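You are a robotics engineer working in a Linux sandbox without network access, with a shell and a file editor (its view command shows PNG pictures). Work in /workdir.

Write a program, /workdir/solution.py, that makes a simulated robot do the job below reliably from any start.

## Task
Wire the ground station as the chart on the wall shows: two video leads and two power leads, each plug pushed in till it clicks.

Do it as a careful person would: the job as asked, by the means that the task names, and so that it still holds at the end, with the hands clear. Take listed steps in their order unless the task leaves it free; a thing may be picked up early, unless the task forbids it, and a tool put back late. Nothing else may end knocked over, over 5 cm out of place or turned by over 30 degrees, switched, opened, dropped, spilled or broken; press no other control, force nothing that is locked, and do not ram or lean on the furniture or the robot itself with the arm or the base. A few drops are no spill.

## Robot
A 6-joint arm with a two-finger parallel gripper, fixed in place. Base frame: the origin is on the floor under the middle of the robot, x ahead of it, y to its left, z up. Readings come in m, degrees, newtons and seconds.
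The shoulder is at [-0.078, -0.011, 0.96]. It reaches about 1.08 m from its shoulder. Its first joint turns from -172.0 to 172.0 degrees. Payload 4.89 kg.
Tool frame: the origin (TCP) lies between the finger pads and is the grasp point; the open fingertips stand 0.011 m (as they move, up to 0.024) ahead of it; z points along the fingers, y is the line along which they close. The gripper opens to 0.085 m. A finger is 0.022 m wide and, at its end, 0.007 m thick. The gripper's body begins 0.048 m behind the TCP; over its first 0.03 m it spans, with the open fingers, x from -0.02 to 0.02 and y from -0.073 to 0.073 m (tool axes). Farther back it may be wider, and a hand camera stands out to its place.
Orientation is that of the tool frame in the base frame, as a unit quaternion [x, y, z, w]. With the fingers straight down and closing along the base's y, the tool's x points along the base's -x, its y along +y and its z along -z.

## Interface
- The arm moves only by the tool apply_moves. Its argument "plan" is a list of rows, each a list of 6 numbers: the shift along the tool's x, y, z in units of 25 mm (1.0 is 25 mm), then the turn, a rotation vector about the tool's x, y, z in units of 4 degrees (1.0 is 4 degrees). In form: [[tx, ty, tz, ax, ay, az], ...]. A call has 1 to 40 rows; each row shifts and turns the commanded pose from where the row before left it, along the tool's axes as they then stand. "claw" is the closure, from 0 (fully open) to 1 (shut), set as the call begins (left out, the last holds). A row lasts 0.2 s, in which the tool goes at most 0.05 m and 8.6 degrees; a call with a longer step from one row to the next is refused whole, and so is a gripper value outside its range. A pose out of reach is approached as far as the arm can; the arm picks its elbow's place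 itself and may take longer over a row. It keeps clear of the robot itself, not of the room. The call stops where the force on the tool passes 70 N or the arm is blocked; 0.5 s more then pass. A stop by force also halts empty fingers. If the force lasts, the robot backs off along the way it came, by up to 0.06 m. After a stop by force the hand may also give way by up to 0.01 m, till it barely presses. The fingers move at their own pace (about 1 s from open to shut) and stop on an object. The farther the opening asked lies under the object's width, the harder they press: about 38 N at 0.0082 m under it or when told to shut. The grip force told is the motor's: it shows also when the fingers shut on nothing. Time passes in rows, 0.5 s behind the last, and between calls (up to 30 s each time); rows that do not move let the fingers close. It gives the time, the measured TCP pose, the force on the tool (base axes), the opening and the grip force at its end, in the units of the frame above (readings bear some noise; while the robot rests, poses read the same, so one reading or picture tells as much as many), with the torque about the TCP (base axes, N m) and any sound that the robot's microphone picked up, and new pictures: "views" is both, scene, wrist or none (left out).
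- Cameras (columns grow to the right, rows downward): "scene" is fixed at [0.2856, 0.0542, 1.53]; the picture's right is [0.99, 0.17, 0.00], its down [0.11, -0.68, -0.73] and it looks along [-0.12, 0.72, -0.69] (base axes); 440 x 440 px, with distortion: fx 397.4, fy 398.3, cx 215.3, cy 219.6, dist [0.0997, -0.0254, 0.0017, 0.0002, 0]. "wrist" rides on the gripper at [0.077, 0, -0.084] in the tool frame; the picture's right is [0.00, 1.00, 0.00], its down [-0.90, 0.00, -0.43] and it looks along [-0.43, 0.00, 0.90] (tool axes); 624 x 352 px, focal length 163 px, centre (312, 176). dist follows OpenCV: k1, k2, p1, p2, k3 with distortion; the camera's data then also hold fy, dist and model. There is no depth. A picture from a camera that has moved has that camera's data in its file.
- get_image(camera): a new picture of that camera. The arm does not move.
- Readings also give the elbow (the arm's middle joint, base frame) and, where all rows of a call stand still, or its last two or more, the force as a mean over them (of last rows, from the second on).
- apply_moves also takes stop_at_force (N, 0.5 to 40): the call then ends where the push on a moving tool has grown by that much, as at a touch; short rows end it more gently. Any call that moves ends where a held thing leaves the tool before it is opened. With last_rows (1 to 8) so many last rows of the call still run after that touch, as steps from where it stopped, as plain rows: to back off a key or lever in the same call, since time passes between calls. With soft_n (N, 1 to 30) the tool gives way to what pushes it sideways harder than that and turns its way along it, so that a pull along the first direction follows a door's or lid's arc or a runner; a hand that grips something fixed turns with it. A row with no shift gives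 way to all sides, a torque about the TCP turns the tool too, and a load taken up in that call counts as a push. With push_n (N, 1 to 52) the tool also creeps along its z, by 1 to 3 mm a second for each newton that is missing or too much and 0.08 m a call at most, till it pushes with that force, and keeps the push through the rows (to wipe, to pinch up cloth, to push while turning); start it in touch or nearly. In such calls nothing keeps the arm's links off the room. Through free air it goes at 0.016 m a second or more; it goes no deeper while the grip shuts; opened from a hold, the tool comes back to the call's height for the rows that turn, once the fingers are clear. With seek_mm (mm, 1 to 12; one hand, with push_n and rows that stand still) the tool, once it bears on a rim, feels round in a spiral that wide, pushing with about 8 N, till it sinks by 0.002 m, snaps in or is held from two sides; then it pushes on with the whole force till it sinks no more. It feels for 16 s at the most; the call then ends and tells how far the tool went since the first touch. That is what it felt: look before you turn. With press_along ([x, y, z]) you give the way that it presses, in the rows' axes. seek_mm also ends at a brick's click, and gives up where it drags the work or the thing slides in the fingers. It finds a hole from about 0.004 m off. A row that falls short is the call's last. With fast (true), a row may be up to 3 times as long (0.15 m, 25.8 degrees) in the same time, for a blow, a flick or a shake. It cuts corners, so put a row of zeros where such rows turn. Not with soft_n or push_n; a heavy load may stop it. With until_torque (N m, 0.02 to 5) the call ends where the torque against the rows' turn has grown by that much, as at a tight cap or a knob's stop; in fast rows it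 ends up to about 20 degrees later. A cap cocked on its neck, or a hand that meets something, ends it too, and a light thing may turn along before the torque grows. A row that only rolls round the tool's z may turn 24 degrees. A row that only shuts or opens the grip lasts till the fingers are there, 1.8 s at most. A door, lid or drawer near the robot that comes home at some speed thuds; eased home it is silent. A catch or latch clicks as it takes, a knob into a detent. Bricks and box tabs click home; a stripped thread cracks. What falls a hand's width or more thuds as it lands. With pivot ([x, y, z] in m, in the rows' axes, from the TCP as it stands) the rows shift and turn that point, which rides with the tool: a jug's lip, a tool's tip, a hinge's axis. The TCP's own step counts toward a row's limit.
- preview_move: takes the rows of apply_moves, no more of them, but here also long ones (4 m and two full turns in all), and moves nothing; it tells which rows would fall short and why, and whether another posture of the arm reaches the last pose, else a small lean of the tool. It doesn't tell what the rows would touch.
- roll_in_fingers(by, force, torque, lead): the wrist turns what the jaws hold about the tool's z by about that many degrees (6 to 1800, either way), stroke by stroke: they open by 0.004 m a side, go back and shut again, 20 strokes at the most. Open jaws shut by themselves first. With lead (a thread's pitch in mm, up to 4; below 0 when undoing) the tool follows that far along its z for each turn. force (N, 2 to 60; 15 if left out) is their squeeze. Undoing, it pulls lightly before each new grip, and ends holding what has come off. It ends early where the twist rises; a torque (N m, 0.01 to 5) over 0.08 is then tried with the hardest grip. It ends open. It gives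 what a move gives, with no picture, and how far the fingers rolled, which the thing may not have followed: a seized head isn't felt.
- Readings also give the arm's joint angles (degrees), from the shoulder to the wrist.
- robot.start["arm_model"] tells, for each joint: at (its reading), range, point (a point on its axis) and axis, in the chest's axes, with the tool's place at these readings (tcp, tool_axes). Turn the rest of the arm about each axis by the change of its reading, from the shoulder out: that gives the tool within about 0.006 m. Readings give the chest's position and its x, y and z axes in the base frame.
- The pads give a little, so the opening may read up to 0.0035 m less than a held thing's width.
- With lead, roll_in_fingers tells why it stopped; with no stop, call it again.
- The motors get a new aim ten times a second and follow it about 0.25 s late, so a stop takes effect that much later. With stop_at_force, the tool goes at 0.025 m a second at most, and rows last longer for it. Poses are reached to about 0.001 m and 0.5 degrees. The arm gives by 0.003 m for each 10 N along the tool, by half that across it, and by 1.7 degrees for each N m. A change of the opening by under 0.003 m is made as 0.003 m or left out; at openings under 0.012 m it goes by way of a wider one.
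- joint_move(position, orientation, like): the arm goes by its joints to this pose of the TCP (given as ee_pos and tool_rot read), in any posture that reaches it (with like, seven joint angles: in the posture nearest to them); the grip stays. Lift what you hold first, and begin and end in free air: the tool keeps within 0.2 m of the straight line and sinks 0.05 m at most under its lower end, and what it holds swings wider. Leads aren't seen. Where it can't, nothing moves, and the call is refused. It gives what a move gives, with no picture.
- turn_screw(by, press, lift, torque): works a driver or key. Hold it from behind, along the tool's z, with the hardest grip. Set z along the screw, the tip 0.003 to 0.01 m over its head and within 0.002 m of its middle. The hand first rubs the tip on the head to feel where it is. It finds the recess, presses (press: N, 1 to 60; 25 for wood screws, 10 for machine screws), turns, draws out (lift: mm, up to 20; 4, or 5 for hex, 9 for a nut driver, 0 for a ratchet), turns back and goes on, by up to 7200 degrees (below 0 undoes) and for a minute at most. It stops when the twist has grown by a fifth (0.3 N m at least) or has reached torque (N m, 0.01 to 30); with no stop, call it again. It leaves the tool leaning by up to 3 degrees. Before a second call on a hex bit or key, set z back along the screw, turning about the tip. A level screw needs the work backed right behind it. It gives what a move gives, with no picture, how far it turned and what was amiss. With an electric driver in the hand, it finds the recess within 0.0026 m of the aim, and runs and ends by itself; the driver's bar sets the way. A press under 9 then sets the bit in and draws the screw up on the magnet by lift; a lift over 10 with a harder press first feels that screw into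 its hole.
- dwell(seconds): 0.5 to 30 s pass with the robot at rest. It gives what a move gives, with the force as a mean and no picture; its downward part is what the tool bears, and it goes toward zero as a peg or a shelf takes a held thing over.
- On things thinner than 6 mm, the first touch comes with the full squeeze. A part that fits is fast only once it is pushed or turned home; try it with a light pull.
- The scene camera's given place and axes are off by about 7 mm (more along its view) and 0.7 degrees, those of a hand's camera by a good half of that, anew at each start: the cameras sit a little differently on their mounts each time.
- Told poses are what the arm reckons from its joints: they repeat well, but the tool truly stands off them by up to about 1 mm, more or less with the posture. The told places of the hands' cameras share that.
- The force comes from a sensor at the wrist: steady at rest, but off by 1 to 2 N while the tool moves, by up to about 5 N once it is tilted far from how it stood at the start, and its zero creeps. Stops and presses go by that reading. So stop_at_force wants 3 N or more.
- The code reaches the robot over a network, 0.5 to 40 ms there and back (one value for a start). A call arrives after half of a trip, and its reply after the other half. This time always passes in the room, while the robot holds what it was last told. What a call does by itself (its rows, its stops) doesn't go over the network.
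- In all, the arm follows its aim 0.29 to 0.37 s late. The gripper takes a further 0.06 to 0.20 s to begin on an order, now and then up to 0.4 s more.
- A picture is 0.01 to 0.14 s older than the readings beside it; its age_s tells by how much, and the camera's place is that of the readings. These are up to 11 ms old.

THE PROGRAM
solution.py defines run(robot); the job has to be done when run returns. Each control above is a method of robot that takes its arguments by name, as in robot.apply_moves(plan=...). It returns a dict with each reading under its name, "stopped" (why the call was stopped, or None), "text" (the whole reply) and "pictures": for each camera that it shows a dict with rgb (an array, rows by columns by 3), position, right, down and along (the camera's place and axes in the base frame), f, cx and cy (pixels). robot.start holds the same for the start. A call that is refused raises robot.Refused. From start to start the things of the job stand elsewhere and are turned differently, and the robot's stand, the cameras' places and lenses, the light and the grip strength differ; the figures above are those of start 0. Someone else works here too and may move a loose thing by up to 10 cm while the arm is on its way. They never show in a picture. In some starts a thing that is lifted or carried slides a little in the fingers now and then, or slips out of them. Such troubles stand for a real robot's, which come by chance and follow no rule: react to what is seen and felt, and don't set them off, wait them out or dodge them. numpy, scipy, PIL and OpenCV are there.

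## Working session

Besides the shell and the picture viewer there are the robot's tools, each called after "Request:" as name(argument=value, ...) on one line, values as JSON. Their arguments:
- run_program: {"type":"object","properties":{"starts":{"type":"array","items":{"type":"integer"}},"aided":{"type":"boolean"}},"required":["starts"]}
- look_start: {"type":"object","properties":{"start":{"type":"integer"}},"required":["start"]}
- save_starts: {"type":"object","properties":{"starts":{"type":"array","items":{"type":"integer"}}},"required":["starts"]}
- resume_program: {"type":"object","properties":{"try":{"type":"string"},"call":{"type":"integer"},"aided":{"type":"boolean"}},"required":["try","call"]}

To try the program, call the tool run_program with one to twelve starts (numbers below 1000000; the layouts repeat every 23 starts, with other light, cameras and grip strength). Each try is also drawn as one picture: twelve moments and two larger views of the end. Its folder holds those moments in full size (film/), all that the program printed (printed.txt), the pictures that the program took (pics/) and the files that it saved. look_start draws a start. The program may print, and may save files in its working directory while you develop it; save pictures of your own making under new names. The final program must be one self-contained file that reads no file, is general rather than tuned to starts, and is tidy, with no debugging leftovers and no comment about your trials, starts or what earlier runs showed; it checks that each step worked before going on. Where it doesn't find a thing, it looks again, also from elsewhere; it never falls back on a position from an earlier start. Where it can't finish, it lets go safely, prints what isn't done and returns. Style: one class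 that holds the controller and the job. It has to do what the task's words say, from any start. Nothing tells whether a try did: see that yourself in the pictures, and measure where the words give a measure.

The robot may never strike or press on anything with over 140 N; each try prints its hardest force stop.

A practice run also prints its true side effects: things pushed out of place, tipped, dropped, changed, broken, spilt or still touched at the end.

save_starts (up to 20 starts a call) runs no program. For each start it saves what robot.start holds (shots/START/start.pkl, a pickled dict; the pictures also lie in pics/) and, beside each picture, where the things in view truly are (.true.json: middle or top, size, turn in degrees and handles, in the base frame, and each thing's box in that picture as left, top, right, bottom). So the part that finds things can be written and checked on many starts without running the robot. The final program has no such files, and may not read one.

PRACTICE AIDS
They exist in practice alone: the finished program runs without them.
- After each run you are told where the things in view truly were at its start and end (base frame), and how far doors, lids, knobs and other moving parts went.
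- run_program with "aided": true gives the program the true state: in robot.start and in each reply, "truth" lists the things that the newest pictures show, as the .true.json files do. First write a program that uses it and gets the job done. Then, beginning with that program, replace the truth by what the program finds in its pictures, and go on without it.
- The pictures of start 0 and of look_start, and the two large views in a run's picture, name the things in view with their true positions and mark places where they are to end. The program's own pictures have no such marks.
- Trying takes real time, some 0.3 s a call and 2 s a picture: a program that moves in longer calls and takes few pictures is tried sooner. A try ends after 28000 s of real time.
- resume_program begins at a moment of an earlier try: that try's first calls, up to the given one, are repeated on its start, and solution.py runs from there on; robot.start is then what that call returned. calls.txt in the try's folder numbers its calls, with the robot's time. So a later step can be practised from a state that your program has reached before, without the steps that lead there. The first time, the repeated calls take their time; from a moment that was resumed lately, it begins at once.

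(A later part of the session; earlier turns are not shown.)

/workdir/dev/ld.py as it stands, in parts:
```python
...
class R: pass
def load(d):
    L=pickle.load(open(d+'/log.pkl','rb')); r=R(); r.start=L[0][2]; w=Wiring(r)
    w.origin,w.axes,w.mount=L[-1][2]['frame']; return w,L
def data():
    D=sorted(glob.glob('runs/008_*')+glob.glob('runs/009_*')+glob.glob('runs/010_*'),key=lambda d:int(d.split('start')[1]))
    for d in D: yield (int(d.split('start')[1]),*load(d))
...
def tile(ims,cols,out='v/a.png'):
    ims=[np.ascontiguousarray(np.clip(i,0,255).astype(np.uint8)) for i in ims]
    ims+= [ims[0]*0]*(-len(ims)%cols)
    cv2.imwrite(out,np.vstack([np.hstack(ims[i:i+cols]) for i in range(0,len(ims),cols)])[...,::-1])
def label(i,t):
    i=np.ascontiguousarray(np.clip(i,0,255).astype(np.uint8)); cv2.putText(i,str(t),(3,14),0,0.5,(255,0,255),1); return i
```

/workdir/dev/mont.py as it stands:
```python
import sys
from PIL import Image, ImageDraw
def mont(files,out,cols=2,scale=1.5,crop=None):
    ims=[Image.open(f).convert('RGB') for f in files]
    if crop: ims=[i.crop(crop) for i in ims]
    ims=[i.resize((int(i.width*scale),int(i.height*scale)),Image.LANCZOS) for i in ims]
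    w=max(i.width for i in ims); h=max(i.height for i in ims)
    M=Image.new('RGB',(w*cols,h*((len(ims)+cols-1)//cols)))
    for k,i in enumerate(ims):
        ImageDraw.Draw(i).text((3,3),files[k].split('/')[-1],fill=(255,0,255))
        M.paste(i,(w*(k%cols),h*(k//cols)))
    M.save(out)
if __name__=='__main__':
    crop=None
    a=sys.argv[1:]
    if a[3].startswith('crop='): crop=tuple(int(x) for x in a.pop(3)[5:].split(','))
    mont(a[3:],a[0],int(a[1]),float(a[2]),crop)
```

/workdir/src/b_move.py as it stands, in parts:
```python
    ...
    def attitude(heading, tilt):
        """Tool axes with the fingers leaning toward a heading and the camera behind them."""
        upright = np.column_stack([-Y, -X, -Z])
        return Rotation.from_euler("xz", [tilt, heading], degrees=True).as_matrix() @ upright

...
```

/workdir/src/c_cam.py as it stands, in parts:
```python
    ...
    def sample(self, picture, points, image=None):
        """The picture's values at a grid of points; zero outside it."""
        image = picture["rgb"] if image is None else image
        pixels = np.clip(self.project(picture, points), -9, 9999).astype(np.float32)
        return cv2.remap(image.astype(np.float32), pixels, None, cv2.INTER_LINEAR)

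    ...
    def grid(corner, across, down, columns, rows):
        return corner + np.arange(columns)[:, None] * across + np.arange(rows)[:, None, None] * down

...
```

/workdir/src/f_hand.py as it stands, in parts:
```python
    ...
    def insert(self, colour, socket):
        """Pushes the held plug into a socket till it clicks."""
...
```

View /workdir/v/a.png

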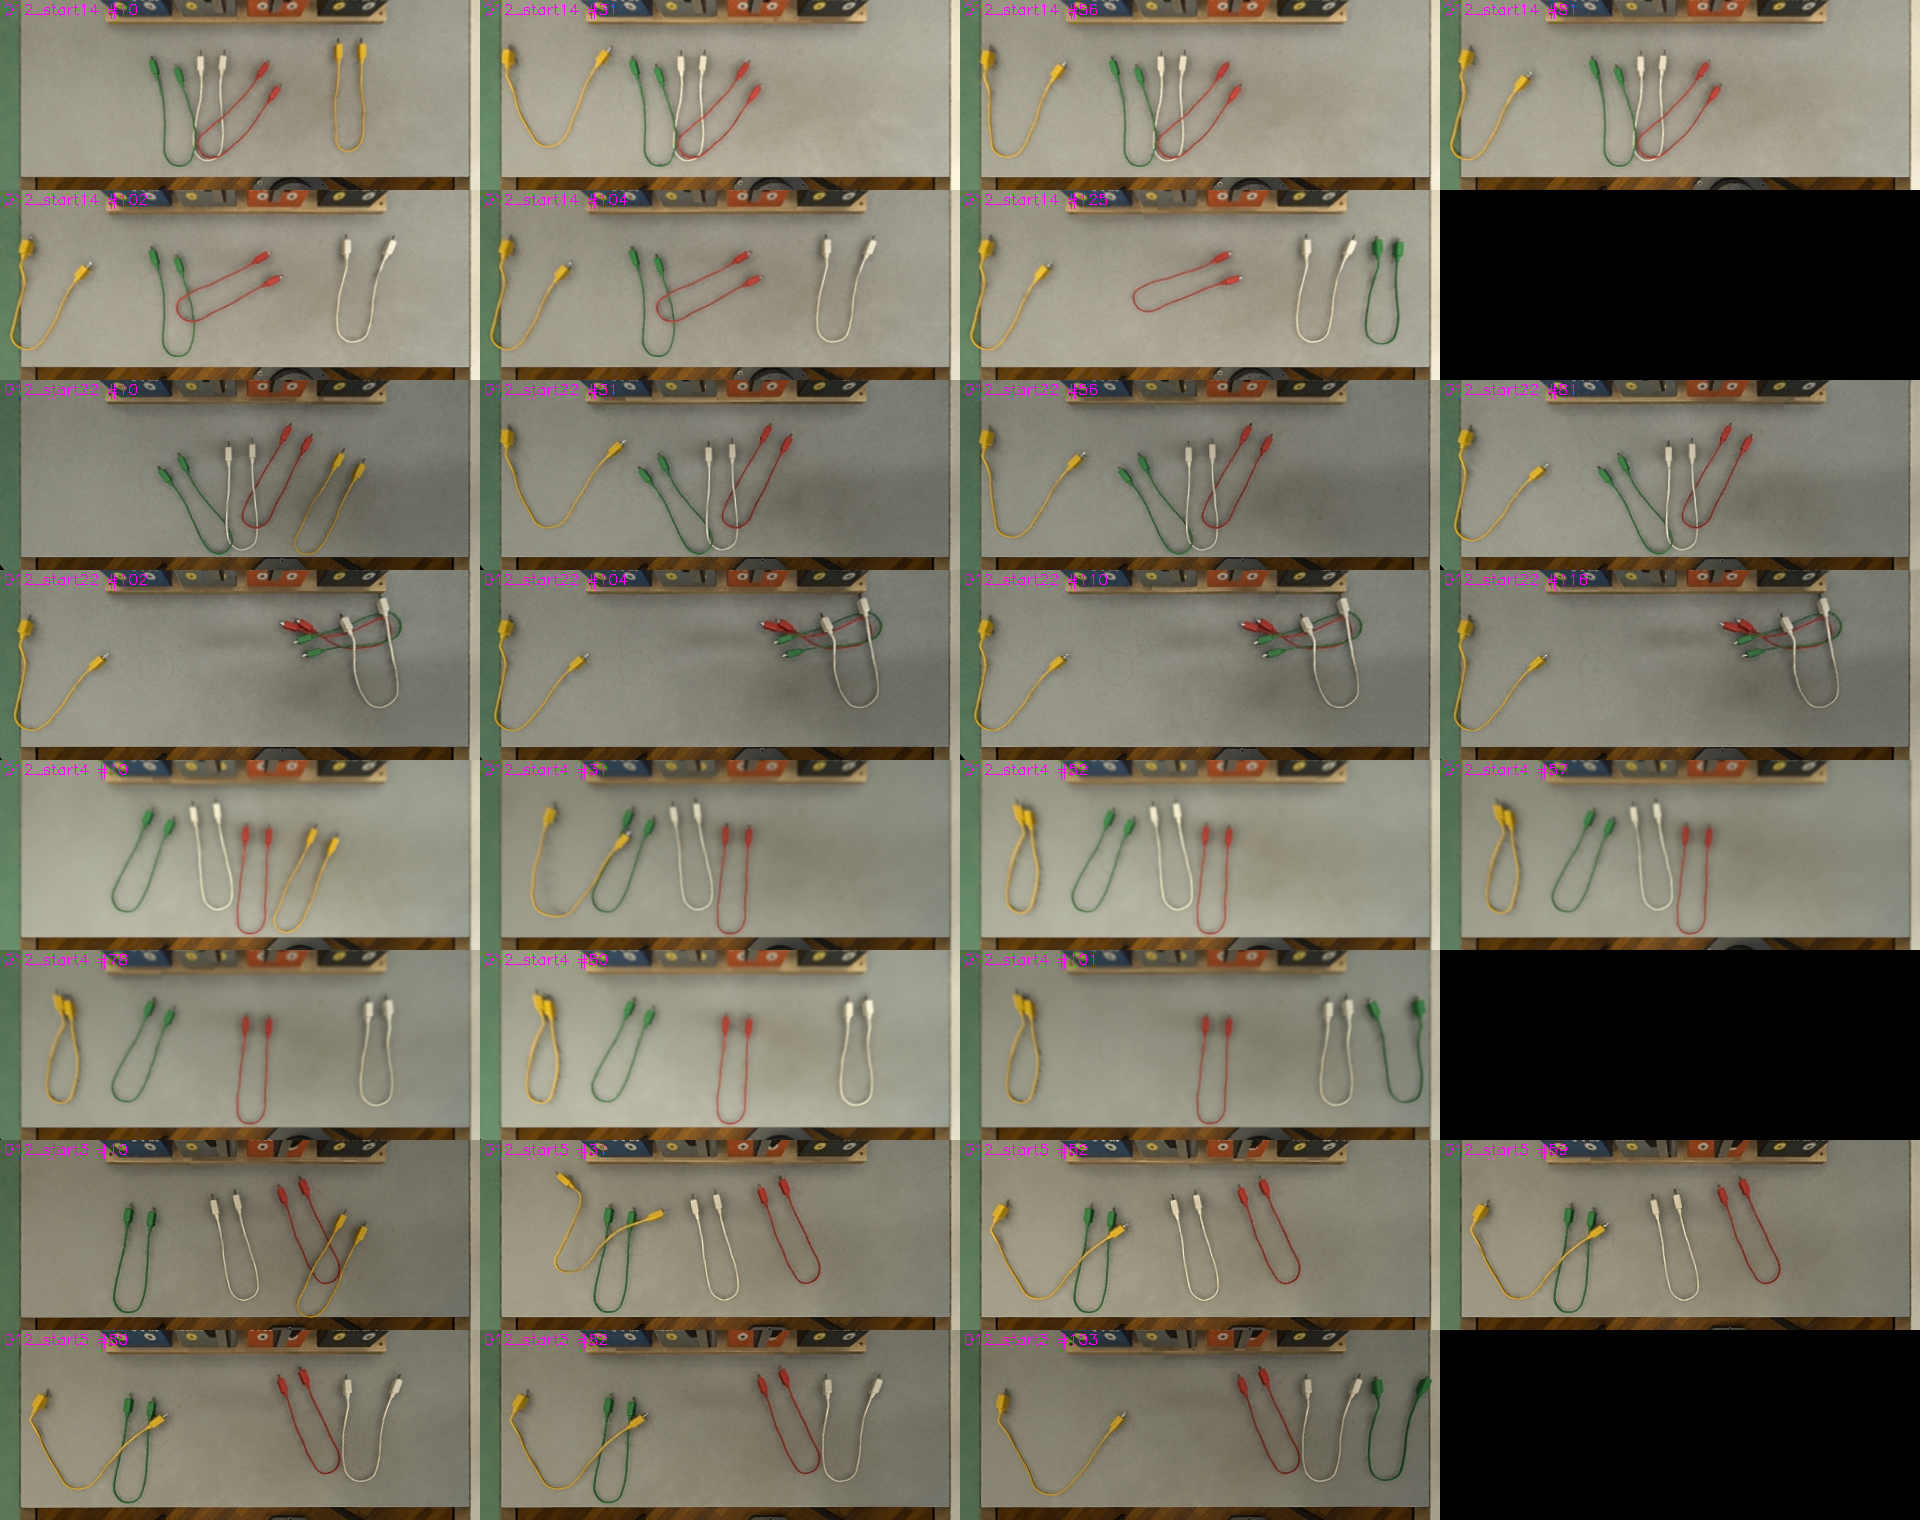

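```bash
cd /workdir && grep -E "#2[0-6] " runs/012_start5/trace.txt runs/012_start14/trace.txt runs/012_start4/trace.txt| cut -c1-420; python3 - <<'E'
import pickle,glob,numpy as np
np.set_printoptions(suppress=True,precision=3,linewidth=200)
import sys; sys.path.insert(0,'dev')
from ld import *
for k,w,L in data():
    f=lambda p: w.origin+w.axes@np.array(p)
    sh=np.array([0,0,0.96])
    print(k,w.origin,round(np.degrees(np.arctan2(w.axes[1,0],w.axes[0,0])),1),'robot in station',(-w.origin@w.axes)[:2],[round(float(np.linalg.norm((f(p))[:2])),3) for p in ([-0.13,0.01,0.45],[-0.17,-0.1,0.45],[0.64,0.01,0.45],[0.3,-0.3,0])])
E
```

```text
runs/012_start5/trace.txt:  #20 apply t=43 p=[150.4 -52.3 469.2] hd=-13.0 tilt=12.3 F=[-0.5  0.4 -0.5] w=12.7 {'views': 'both'} 34  
runs/012_start5/trace.txt:  #21 apply t=44 p=[144.1 -51.6 467. ] hd=-13.0 tilt=12.6 F=[-0.4  0.6 -0.3] w=12.7 {} 37  
runs/012_start5/trace.txt:  #22 apply t=45 p=[133.1 -52.3 461.7] hd=-12.3 tilt=12.8 F=[-0.1  0.8 -0.2] w=12.7 {'views': 'both'} 25  
runs/012_start5/trace.txt:  #23 apply t=50 p=[-161.5 -156.1  217.3] hd=-0.1 tilt=12.1 F=[-0.1  0.6  0. ] w=12.7 {'views': 'both'} 21  
runs/012_start5/trace.txt:  #24 apply t=51 p=[-166.3 -153.   199. ] hd=-0.0 tilt=12.5 F=[-0.1  0.4 -0.3] w=12.7 {'views': 'both'} 7  
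runs/012_start5/trace.txt:  #25 apply t=52 p=[-168.5 -148.9  186.9] hd=-0.0 tilt=12.5 F=[-0.1  0.3 -0.2] w=12.7 {} 13  
runs/012_start5/trace.txt:  #26 apply t=54 p=[-170.  -144.9  174.6] hd=0.0 tilt=12.7 F=[-0.5  0.5 -0.3] w=12.7 {'stop_at_force': 5} 40  
runs/012_start14/trace.txt:  #20 apply t=44 p=[  3.9  -3.4 470.5] hd=-0.3 tilt=12.4 F=[-0.   0.1 -0.3] w=12.9 {'views': 'both'} 33  
runs/012_start14/trace.txt:  #21 apply t=45 p=[ -1.9  -3.7 466.5] hd=-0.3 tilt=12.4 F=[ 0.1  0.1 -0.4] w=12.9 {} 19  
runs/012_start14/trace.txt:  #22 apply t=48 p=[-86.2 -26.8 393.7] hd=-0.3 tilt=12.4 F=[0.1 0.2 0. ] w=12.9 {'views': 'both'} 15  
runs/012_start14/trace.txt:  #23 apply t=51 p=[-169.5 -157.8  211.3] hd=0.2 tilt=12.1 F=[-0.4  0.4 -0.3] w=12.9 {'views': 'both'} 13  
runs/012_start14/trace.txt:  #24 apply t=53 p=[-210.6 -127.2  100.5] hd=0.2 tilt=12.0 F=[-0.3 -0.   0.3] w=12.9 {'views': 'both'} 7  
runs/012_start14/trace.txt:  #25 apply t=55 p=[-209.5  -82.7   38.5] hd=0.2 tilt=11.9 F=[ 0.1  0.1 -0.1] w=12.9 {} 6  
runs/012_start14/trace.txt:  #26 apply t=57 p=[-210.2  -81.8   27.9] hd=-0.3 tilt=11.9 F=[-0.4 -0.2  0.2] w=12.9 {'stop_at_force': 5} 3  
runs/012_start4/trace.txt:  #20 apply t=42 p=[ 79.2 -39.1 466.6] hd=-12.1 tilt=12.3 F=[-0.1 -0.6  0.7] w=12.7 {'views': 'both'} 33  
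runs/012_start4/trace.txt:  #21 apply t=43 p=[ 72.7 -39.3 464.8] hd=-11.7 tilt=12.6 F=[-0.2 -0.4  0.2] w=12.7 {} 38  
runs/012_start4/trace.txt:  #22 apply t=44 p=[ 63.1 -40.1 459. ] hd=-11.1 tilt=12.8 F=[-0.6 -0.6  0.8] w=12.7 {'views': 'both'} 26  
runs/012_start4/trace.txt:  #23 apply t=49 p=[-170.5 -156.6  210.5] hd=-0.3 tilt=12.1 F=[-0.4 -0.1  0.3] w=12.7 {'views': 'both'} 19  
runs/012_start4/trace.txt:  #24 apply t=51 p=[-130.  -126.8  100.3] hd=0.2 tilt=11.7 F=[-0.1 -0.8  0.5] w=12.7 {'views': 'both'} 7  
runs/012_start4/trace.txt:  #25 apply t=53 p=[-129.7  -81.7   38.7] hd=0.2 tilt=12.0 F=[-0.2 -0.6  1.2] w=12.7 {} 6  
runs/012_start4/trace.txt:  #26 apply t=54 p=[-129.8  -81.4   26.9] hd=-0.3 tilt=12.2 F=[-1.1 -0.6  0.8] w=12.7 {'stop_at_force': 5} 3  
0 [0.126 0.891 0.742] -45.1 robot in station [ 0.542 -0.718] [0.991, 0.943, 0.735, 0.484]
1 [0.161 0.856 0.741] -45.0 robot in station [ 0.491 -0.719] [0.958, 0.906, 0.744, 0.46]
2 [0.126 0.891 0.741] -45.0 robot in station [ 0.541 -0.719] [0.991, 0.943, 0.736, 0.484]
3 [0.126 0.892 0.741] -45.1 robot in station [ 0.542 -0.719] [0.992, 0.944, 0.735, 0.484]
4 [0.125 0.891 0.741] -45.0 robot in station [ 0.541 -0.719] [0.991, 0.943, 0.735, 0.483]
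5 [0.232 0.926 0.741] -45.0 robot in station [ 0.491 -0.818] [1.035, 0.976, 0.842, 0.552]
6 [0.198 0.891 0.741] -45.1 robot in station [ 0.491 -0.769] [0.996, 0.941, 0.793, 0.507]
7 [0.196 0.891 0.74 ] -45.0 robot in station [ 0.492 -0.769] [0.996, 0.941, 0.793, 0.506]
8 [0.126 0.82  0.741] -45.0 robot in station [ 0.491 -0.669] [0.92, 0.872, 0.695, 0.415]
9 [0.197 0.749 0.74 ] -45.0 robot in station [ 0.391 -0.669] [0.856, 0.799, 0.723, 0.38]
10 [0.126 0.961 0.742] -45.0 robot in station [ 0.59  -0.769] [1.061, 1.012, 0.78, 0.551]
11 [0.266 0.891 0.74 ] -44.9 robot in station [ 0.44  -0.819] [1.006, 0.943, 0.853, 0.538]
12 [0.337 0.891 0.741] -45.0 robot in station [ 0.392 -0.869] [1.022, 0.952, 0.913, 0.576]
13 [0.267 0.891 0.741] -44.9 robot in station [ 0.44  -0.819] [1.006, 0.943, 0.853, 0.538]
14 [0.126 0.82  0.741] -45.0 robot in station [ 0.49  -0.669] [0.92, 0.872, 0.695, 0.415]
15 [0.127 0.891 0.742] -45.0 robot in station [ 0.54  -0.719] [0.99, 0.942, 0.736, 0.483]
16 [0.233 0.856 0.74 ] -45.0 robot in station [ 0.441 -0.769] [0.966, 0.906, 0.805, 0.49]
17 [0.267 0.891 0.741] -45.0 robot in station [ 0.441 -0.819] [1.006, 0.943, 0.852, 0.537]
18 [0.127 0.962 0.741] -45.0 robot in station [ 0.591 -0.769] [1.062, 1.014, 0.781, 0.552]
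19 [0.161 0.785 0.741] -45.0 robot in station [ 0.441 -0.669] [0.887, 0.835, 0.708, 0.395]
20 [0.196 0.821 0.741] -45.0 robot in station [ 0.442 -0.719] [0.926, 0.87, 0.755, 0.442]
21 [0.23  0.856 0.74 ] -45.0 robot in station [ 0.442 -0.768] [0.966, 0.906, 0.803, 0.489]
22 [0.231 0.857 0.741] -44.9 robot in station [ 0.442 -0.77 ] [0.967, 0.907, 0.804, 0.49]
```

```bash
cd /workdir && grep -E "#(8[3-9]|9[0-9]) " runs/012_start22/trace.txt | cut -c1-150; ls runs/012_start22/pics | grep png | tail -40 | tr '\n' ' '; P=runs/012_start22/pics; python3 dev/mont.py v/b.png 3 1.3 $(ls $P/08[8-9]_scene.png $P/09[0-9]_scene.png | head -6)
```

```text
  #83 apply t=148 p=[ 186.7 -115.2   77.7] hd=1.2 tilt=11.8 F=[-0.1 -0.2  0.3] w=25.6 {'views': 'wrist'} 2  
  #84 apply t=149 p=[ 187.  -115.4   42.9] hd=1.2 tilt=12.5 F=[-0.1 -0.2  0.2] w=25.6 {} 2  
  #85 apply t=150 p=[ 186.8 -116.2   27.4] hd=1.2 tilt=11.9 F=[-0.3  0.3  0.4] w=25.6 {'stop_at_force': 6} 4  
  #86 apply t=152 p=[ 186.9 -116.2   27.4] hd=1.2 tilt=11.9 F=[-0.1  0.3  0.4] w=12.8 {'claw': 1, 'views': 'wrist'} 3  
  #87 apply t=154 p=[ 186.4 -115.9   67.3] hd=1.2 tilt=11.8 F=[-0.1 -0.1 -0.7] w=12.8 {} 3  
  #88 apply t=156 p=[ 213.2 -193.3  217.1] hd=1.2 tilt=12.3 F=[-0.1  0.  -1. ] w=12.8 {'views': 'both'} 9  
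  #89 apply t=159 p=[232.6 -64.9 387. ] hd=1.7 tilt=12.0 F=[-0.2 -0.4 -0.7] w=12.8 {'views': 'both'} 11  
  #90 apply t=161 p=[232.5 -65.4 467.1] hd=1.2 tilt=11.7 F=[ 0.1 -0.  -1.1] w=12.8 {'views': 'both'} 7  
  #91 apply t=165 p=[499.7   2.7 472.1] hd=0.3 tilt=12.1 F=[-0.5 -0.1 -1. ] w=12.8 {'views': 'both'} 17  
  #92 apply t=167 p=[499.9   2.5 410.7] hd=-0.2 tilt=12.4 F=[-0.1 -0.1  0. ] w=12.8 {} 8  
  #93 apply t=169 p=[499.8 -38.  360.6] hd=-0.1 tilt=11.7 F=[ 0.   0.3 -0.1] w=12.8 {'views': 'both'} 6  
  #94 apply t=172 p=[ 459.8 -157.   211.4] hd=-0.1 tilt=12.0 F=[ 0.1  0.1 -0.1] w=12.8 {'views': 'both'} 10  
  #95 apply t=174 p=[ 420.1 -127.8  100.3] hd=0.4 tilt=12.2 F=[-0.2 -0.2  0. ] w=12.8 {'views': 'both'} 7  
  #96 apply t=176 p=[420.  -82.9  39.6] hd=-0.1 tilt=12.0 F=[-0.5 -0.4 -0.1] w=12.8 {} 6  
  #97 apply t=177 p=[419.3 -82.1  30.7] hd=-0.1 tilt=12.0 F=[-0.4 -0.6  1.6] w=12.8 {'stop_at_force': 5} 3 stopped in row 3: the force on the tool cha
  #98 apply t=179 p=[420.7 -82.8  29.7] hd=-0.1 tilt=12.0 F=[ 0.1 -0.4  0.1] w=25.6 {'claw': 0.7} 3  
  #99 apply t=180 p=[419.6 -96.1  50.2] hd=-0.2 tilt=11.7 F=[-0.2  0.2 -0.4] w=25.6 {} 3  
072_wrist.png 076_wrist.png 078_scene.png 078_wrist.png 079_scene.png 079_wrist.png 080_scene.png 080_wrist.png 081_scene.png 081_wrist.png 083_scene.png 083_wrist.png 084_scene.png 084_wrist.png 085_scene.png 085_wrist.png 093_wrist.png 095_wrist.png 099_wrist.png 101_scene.png 101_wrist.png 102_scene.png 102_wrist.png 103_scene.png 103_wrist.png 104_scene.png 104_wrist.png 106_scene.png 106_wrist.png 107_scene.png 107_wrist.png 108_scene.png 108_wrist.png 115_wrist.png 118_wrist.png 120_wrist.png 125_wrist.png 127_wrist.png 132_wrist.png 134_wrist.png ls: cannot access 'runs/012_start22/pics/08[8-9]_scene.png': No such file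 or directory
ls: cannot access 'runs/012_start22/pics/09[0-9]_scene.png': No such file or directory
Traceback (most recent call last):
  File "/workdir/dev/mont.py", line 16, in <module>
    if a[3].startswith('crop='): crop=tuple(int(x) for x in a.pop(3)[5:].split(','))
       ~^^^
IndexError: list index out of range
```

View /workdir/v/b.png

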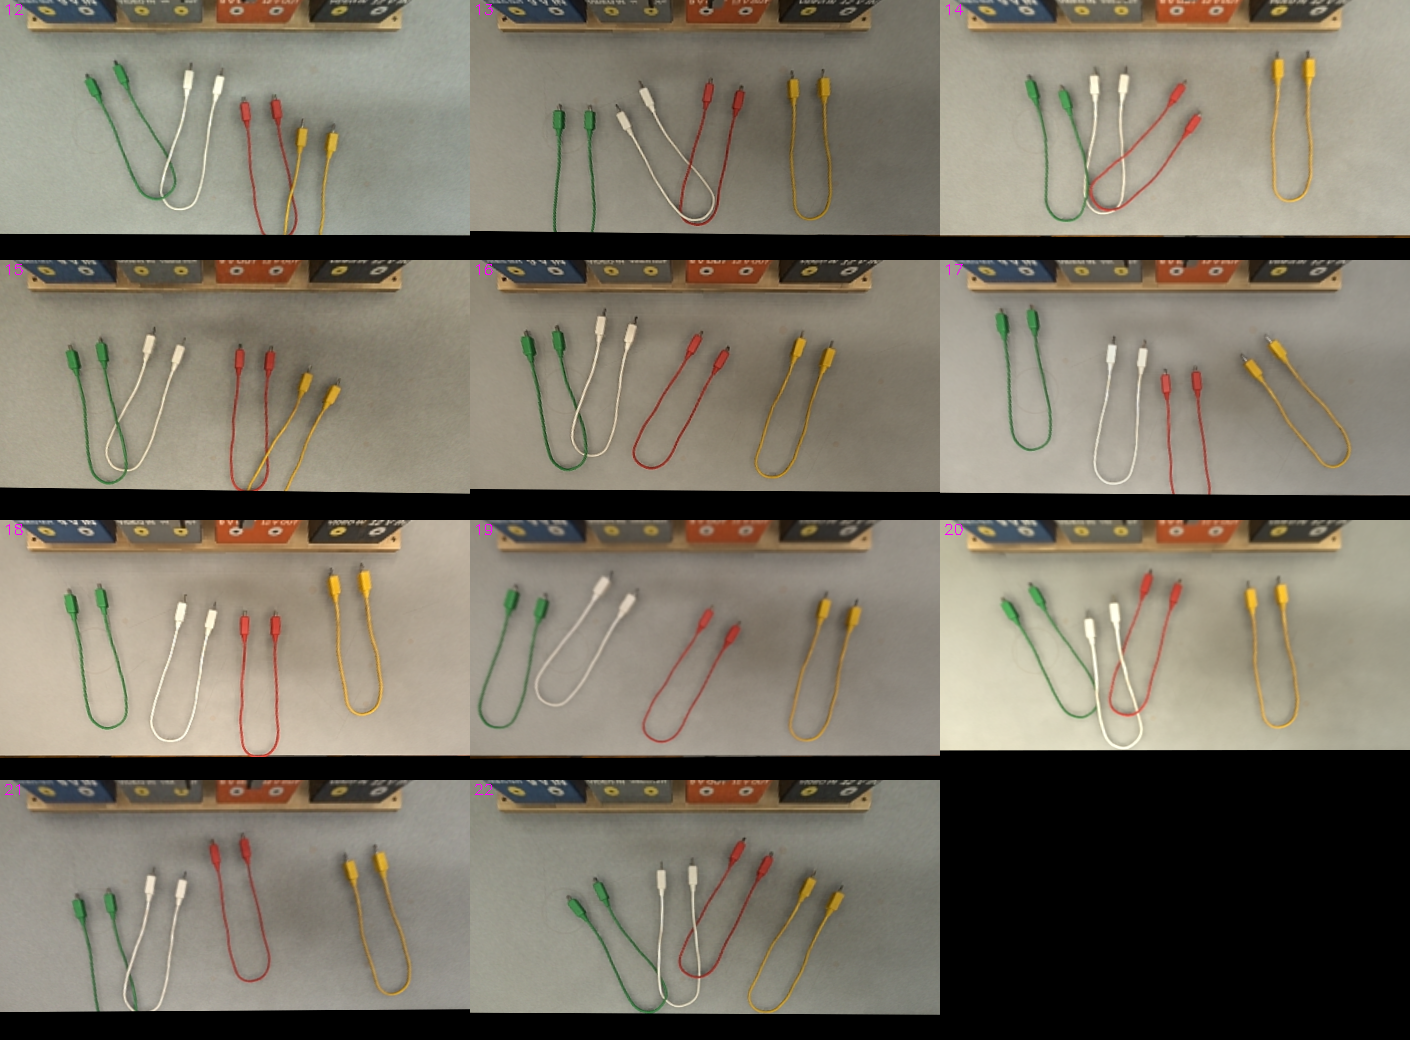

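```bash
cd /workdir && cat > dev/pc.py <<'E'
"""pictures of calls a..b: pc.py dir a b cam [cols]"""
from ld import *
w,L=load(sys.argv[1]); cam=sys.argv[4]; ims=[]
for i in range(int(sys.argv[2]),min(len(L),int(sys.argv[3])+1)):
    p=L[i][2].get('pictures',{}).get(cam)
    if p is not None: ims.append(label(p['rgb'][::-1,::-1] if cam=='wrist' else p['rgb'],i))
tile(ims,int(sys.argv[5]) if len(sys.argv)>5 else 3,'v/%s.png'%cam)
E
python3 dev/pc.py runs/012_start22 86 95 scene 4;python3 dev/pc.py runs/012_start22 83 93 wrist 3
```

```text
(no output)
```

View /workdir/v/wrist.png

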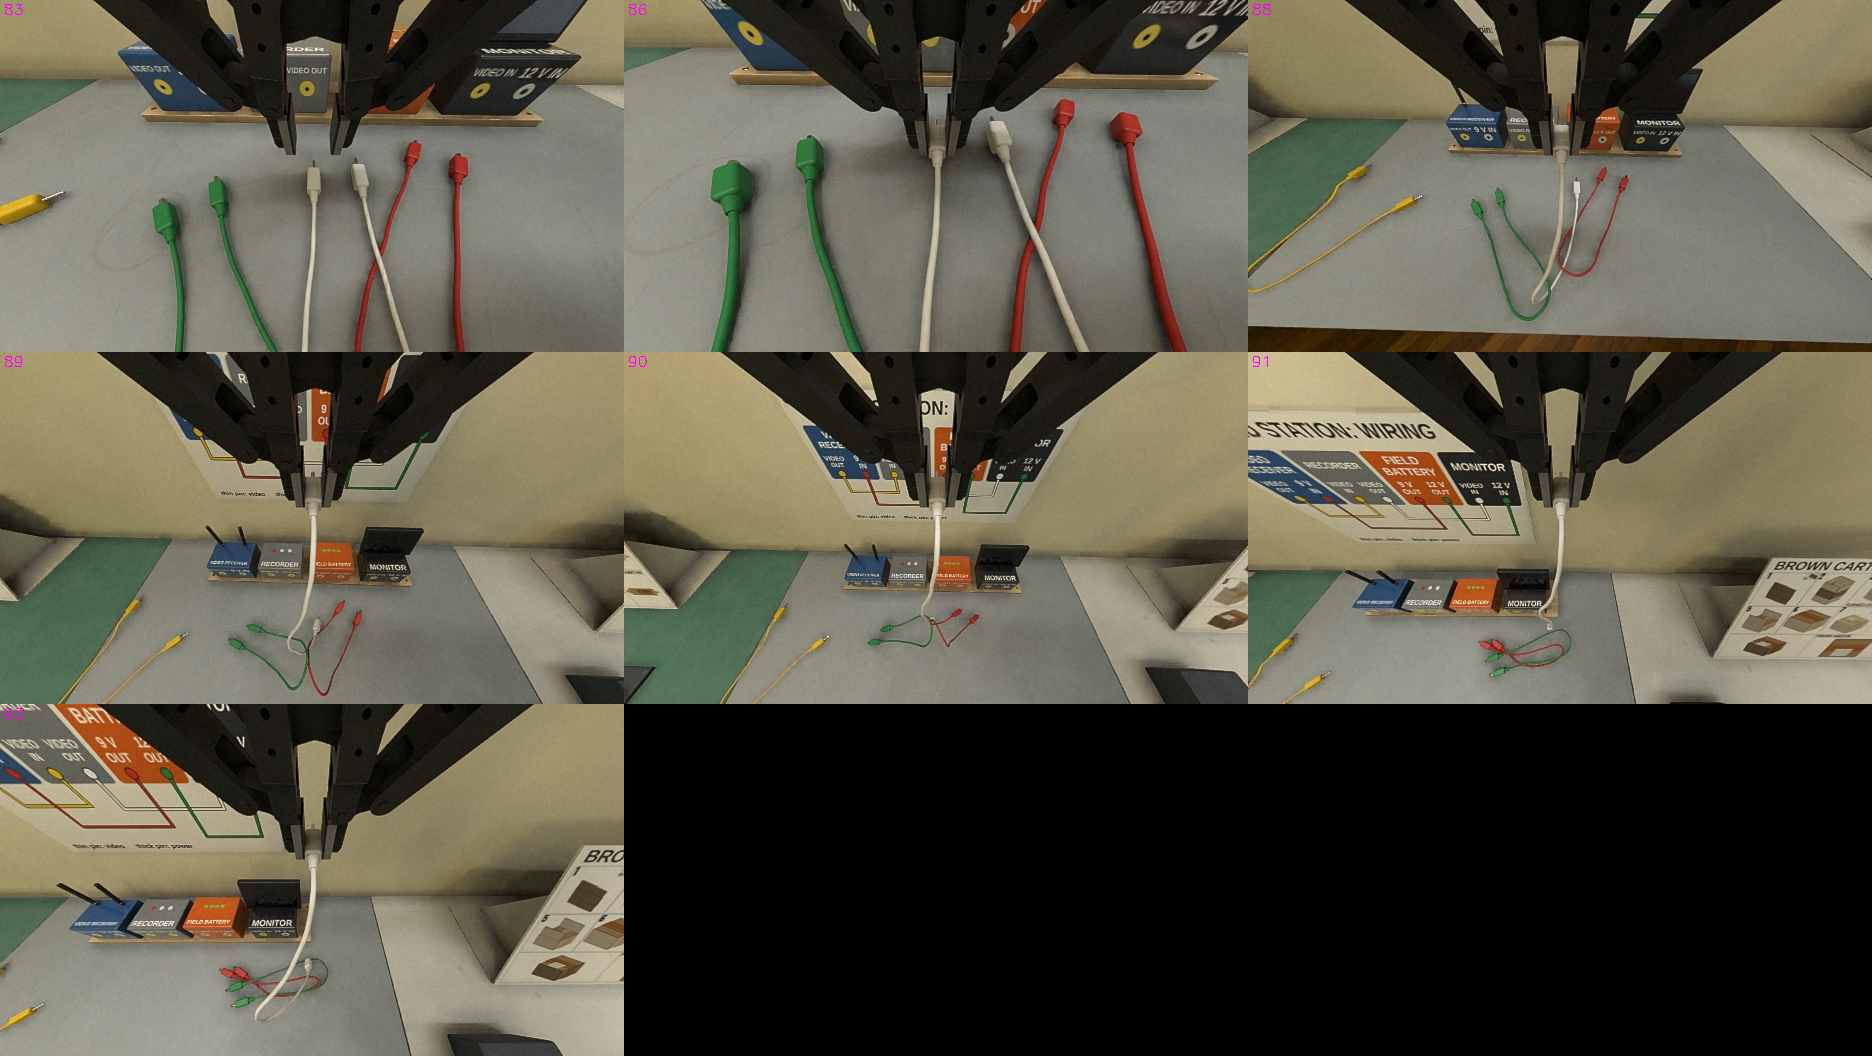

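```bash
cd /workdir && cat > dev/ik.py <<'E'
from ld import *
from scipy.spatial.transform import Rotation as Rot
D=list(data()); M=D[0][2][0][2]['arm_model']
if __name__=='__main__': print(M)
E
python3 dev/ik.py; cat > dev/t12.py <<'E'
from ld import *
w,L=load('runs/012_start22')
ims=[w.sample(L[i][2]['pictures']['wrist'],w.grid(np.array([-0.5,0.3,0.0]),X*.002,-Y*.002,800,330)) for i in (90,91)]
for im in ims:
    for x in range(-400,1100,100): cv2.putText(im,str(x),((x+500)//2-10,12),0,0.35,(255,0,255)); im[14:22,(x+500)//2]=255
    for y in range(200,-400,-100): cv2.putText(im,str(y),(0,(300-y)//2),0,0.35,(255,0,255))
tile(ims,2)
E
python3 dev/t12.py
```

```text
{'at': [94.64, 10.72, 0.0, 92.67, 103.4, 90.0, 94.64], 'range': [[-170.0, 170.0], [-95.0, 112.0], [0.0, 0.0], [2.0, 164.0], [-66.0, 273.0], [-170.0, 170.0], [-175.0, 175.0]], 'point': [[0.06, 0.0, 0.0], [-0.0775, -0.0112, 0.0], [-0.0775, -0.0112, 0.0], [0.0466, 0.0783, 0.4176], [0.0158, 0.4583, 0.3268], [-0.1108, 0.4481, 0.3268], [-0.1189, 0.5478, 0.2268]], 'axis': [[0.0, 0.0, 1.0], [-0.9967, -0.0809, 0.0], [0.0, 0.0, 0.0], [-0.9967, -0.0809, 0.0], [0.9967, 0.0809, 0.0], [0.0809, -0.9967, -0.0001], [0.0, 0.0001, -1.0]], 'slides': [False, False, False, False, False, False, False], 'tcp': [-0.1189, 0.5478, 0.0848], 'tool_axes': [[-1.0, 0.0001, 0.0], [0.0001, 1.0, 0.0001], [0.0, 0.0001, -1.0]]}
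```

View /workdir/v/a.png

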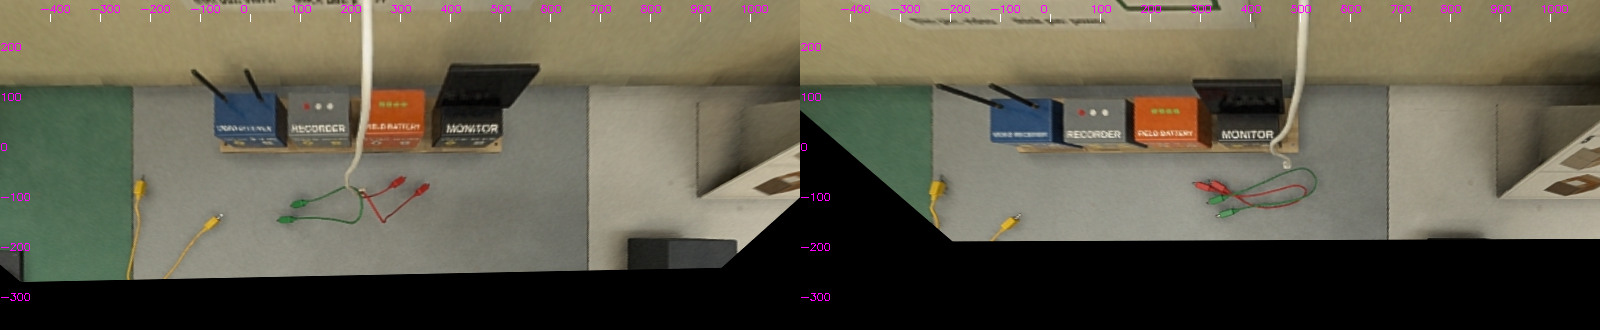

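```bash
cd /workdir && cat > dev/ik.py <<'E'
from ld import *
from scipy.spatial.transform import Rotation as Rot
D=list(data()); M=D[0][2][0][2]['arm_model']
J=[0,1,3,4,5,6]; P=np.array(M['point'])[J]; A=np.array(M['axis'])[J]; A/=np.linalg.norm(A,axis=1,keepdims=True); at=np.array(M['at'])[J]; rng=np.array(M['range'])[J]
def fk(q):
    p=np.array(M['tcp']); R=np.array(M['tool_axes']).T
    for j in range(5,-1,-1):
        r=Rot.from_rotvec(A[j]*np.radians(q[j]-at[j])).as_matrix(); p=P[j]+r@(p-P[j]); R=r@R
    return p+[0,0,0.96],R
def ik(w,place,heading,tilt):
    p=w.origin+w.axes@np.array(place); R=w.axes@w.attitude(heading,tilt)
    def f(q):
        a,b=fk(q); return np.r_[(a-p)*1000,Rot.from_matrix(b@R.T).as_rotvec()*1000]
    az=np.degrees(np.arctan2(p[1],p[0]))
    r=least_squares(f,np.clip([az-8,40,80,130,90,az-50+heading*-1],rng[:,0]+1,rng[:,1]-1),bounds=rng.T)
    return np.linalg.norm(r.fun),r.x
if __name__=='__main__':
    W={k:w for k,w,L in D}
    for name,pose in [('socket0',([0,-0.012,0.068],0,12)),('sock0 up',([0,-0.02,0.12],0,12)),('pick -50',([-0.05,-0.06,0.11],0,12)),('pick 30',([0.03,-0.06,0.11],0,12))]+[('%s t%d'%(p,t),(p,0,t)) for p in ([0.1,-0.04,0.46],[0.15,-0.04,0.46],[0.0,-0.05,0.46],[0.15,-0.08,0.58],[0.66,0,0.46],[0.66,-0.15,0.2]) for t in (40,60,80)]:
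        out=[ik(W[k],*pose) for k in (0,5,9,10,12,18,19)]
        print(name.ljust(28),' '.join(('ok%3d/%3d'%(q[2],q[4]) if e<0.5 else '-- %3.0f   '%e) for e,q in out))
E
python3 dev/ik.py
```

```text
socket0                      ok 49/ 96 ok 32/ 95 ok 84/ 95 ok 13/ 96 ok 37/ 94 ok 11/ 96 ok 77/ 95
sock0 up                     ok 49/ 96 ok 32/ 95 ok 84/ 95 ok 12/ 96 ok 38/ 94 ok 11/ 96 ok 77/ 96
pick -50                     ok 47/ 97 ok 32/ 96 ok 84/ 96 --   2    ok 41/ 95 --   3    ok 76/ 96
pick 30                      ok 64/ 96 ok 52/ 95 ok 94/ 95 ok 42/ 96 ok 56/ 94 ok 42/ 96 ok 88/ 95
[0.1, -0.04, 0.46] t40       ok 63/111 ok 53/106 ok 90/104 ok 45/111 ok 55/100 ok 44/111 ok 84/107
[0.1, -0.04, 0.46] t60       ok 77/121 ok 68/114 ok102/112 ok 61/121 ok 71/105 ok 61/121 ok 96/116
[0.1, -0.04, 0.46] t80       ok 81/127 ok 73/118 ok108/117 ok 65/128 ok 77/109 ok 65/128 ok102/122
[0.15, -0.04, 0.46] t40      ok 71/108 ok 60/104 ok 94/101 ok 55/109 ok 61/ 98 ok 54/109 ok 89/104
[0.15, -0.04, 0.46] t60      ok 84/118 ok 75/110 ok107/107 ok 70/118 ok 76/102 ok 69/118 ok102/112
[0.15, -0.04, 0.46] t80      ok 89/123 ok 80/114 ok113/111 ok 74/124 ok 82/104 ok 74/124 ok108/117
[0.0, -0.05, 0.46] t40       ok 45/114 ok 34/110 ok 79/110 ok  8/115 ok 43/105 ok  7/115 ok 72/112
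[0.0, -0.05, 0.46] t60       ok 61/126 ok 53/120 ok 92/120 ok 40/126 ok 60/112 ok 40/126 ok 85/123
[0.0, -0.05, 0.46] t80       ok 64/134 ok 58/126 ok 96/127 ok 44/134 ok 66/117 ok 43/134 ok 89/131
[0.15, -0.08, 0.58] t40      ok 57/109 ok 47/104 ok 81/102 ok 39/110 ok 49/ 98 ok 39/110 ok 76/105
[0.15, -0.08, 0.58] t60      ok 75/119 ok 67/112 ok 97/109 ok 60/120 ok 69/103 ok 60/120 ok 92/114
[0.15, -0.08, 0.58] t80      ok 83/126 ok 77/116 ok107/113 ok 69/126 ok 79/105 ok 69/126 ok102/119
[0.66, 0, 0.46] t40          ok 92/ 75 ok 74/ 74 ok 93/ 65 ok 85/ 79 ok 57/ 71 ok 85/ 79 ok 96/ 67
[0.66, 0, 0.46] t60          ok107/ 67 ok 89/ 67 ok107/ 52 ok 99/ 74 ok 74/ 62 ok 99/ 74 ok110/ 56
[0.66, 0, 0.46] t80          ok114/ 63 ok 95/ 63 ok114/ 43 ok106/ 71 ok 80/ 57 ok106/ 71 ok117/ 48
[0.66, -0.15, 0.2] t40       ok138/ 69 ok121/ 70 ok136/ 58 ok131/ 75 ok107/ 67 ok131/ 76 ok140/ 60
[0.66, -0.15, 0.2] t60       ok146/ 57 ok128/ 60 ok145/ 39 ok138/ 67 ok114/ 55 ok138/ 68 ok149/ 42
[0.66, -0.15, 0.2] t80       ok144/ 49 ok126/ 53 ok142/ 24 ok136/ 62 ok112/ 47 ok136/ 62 ok146/ 28
```

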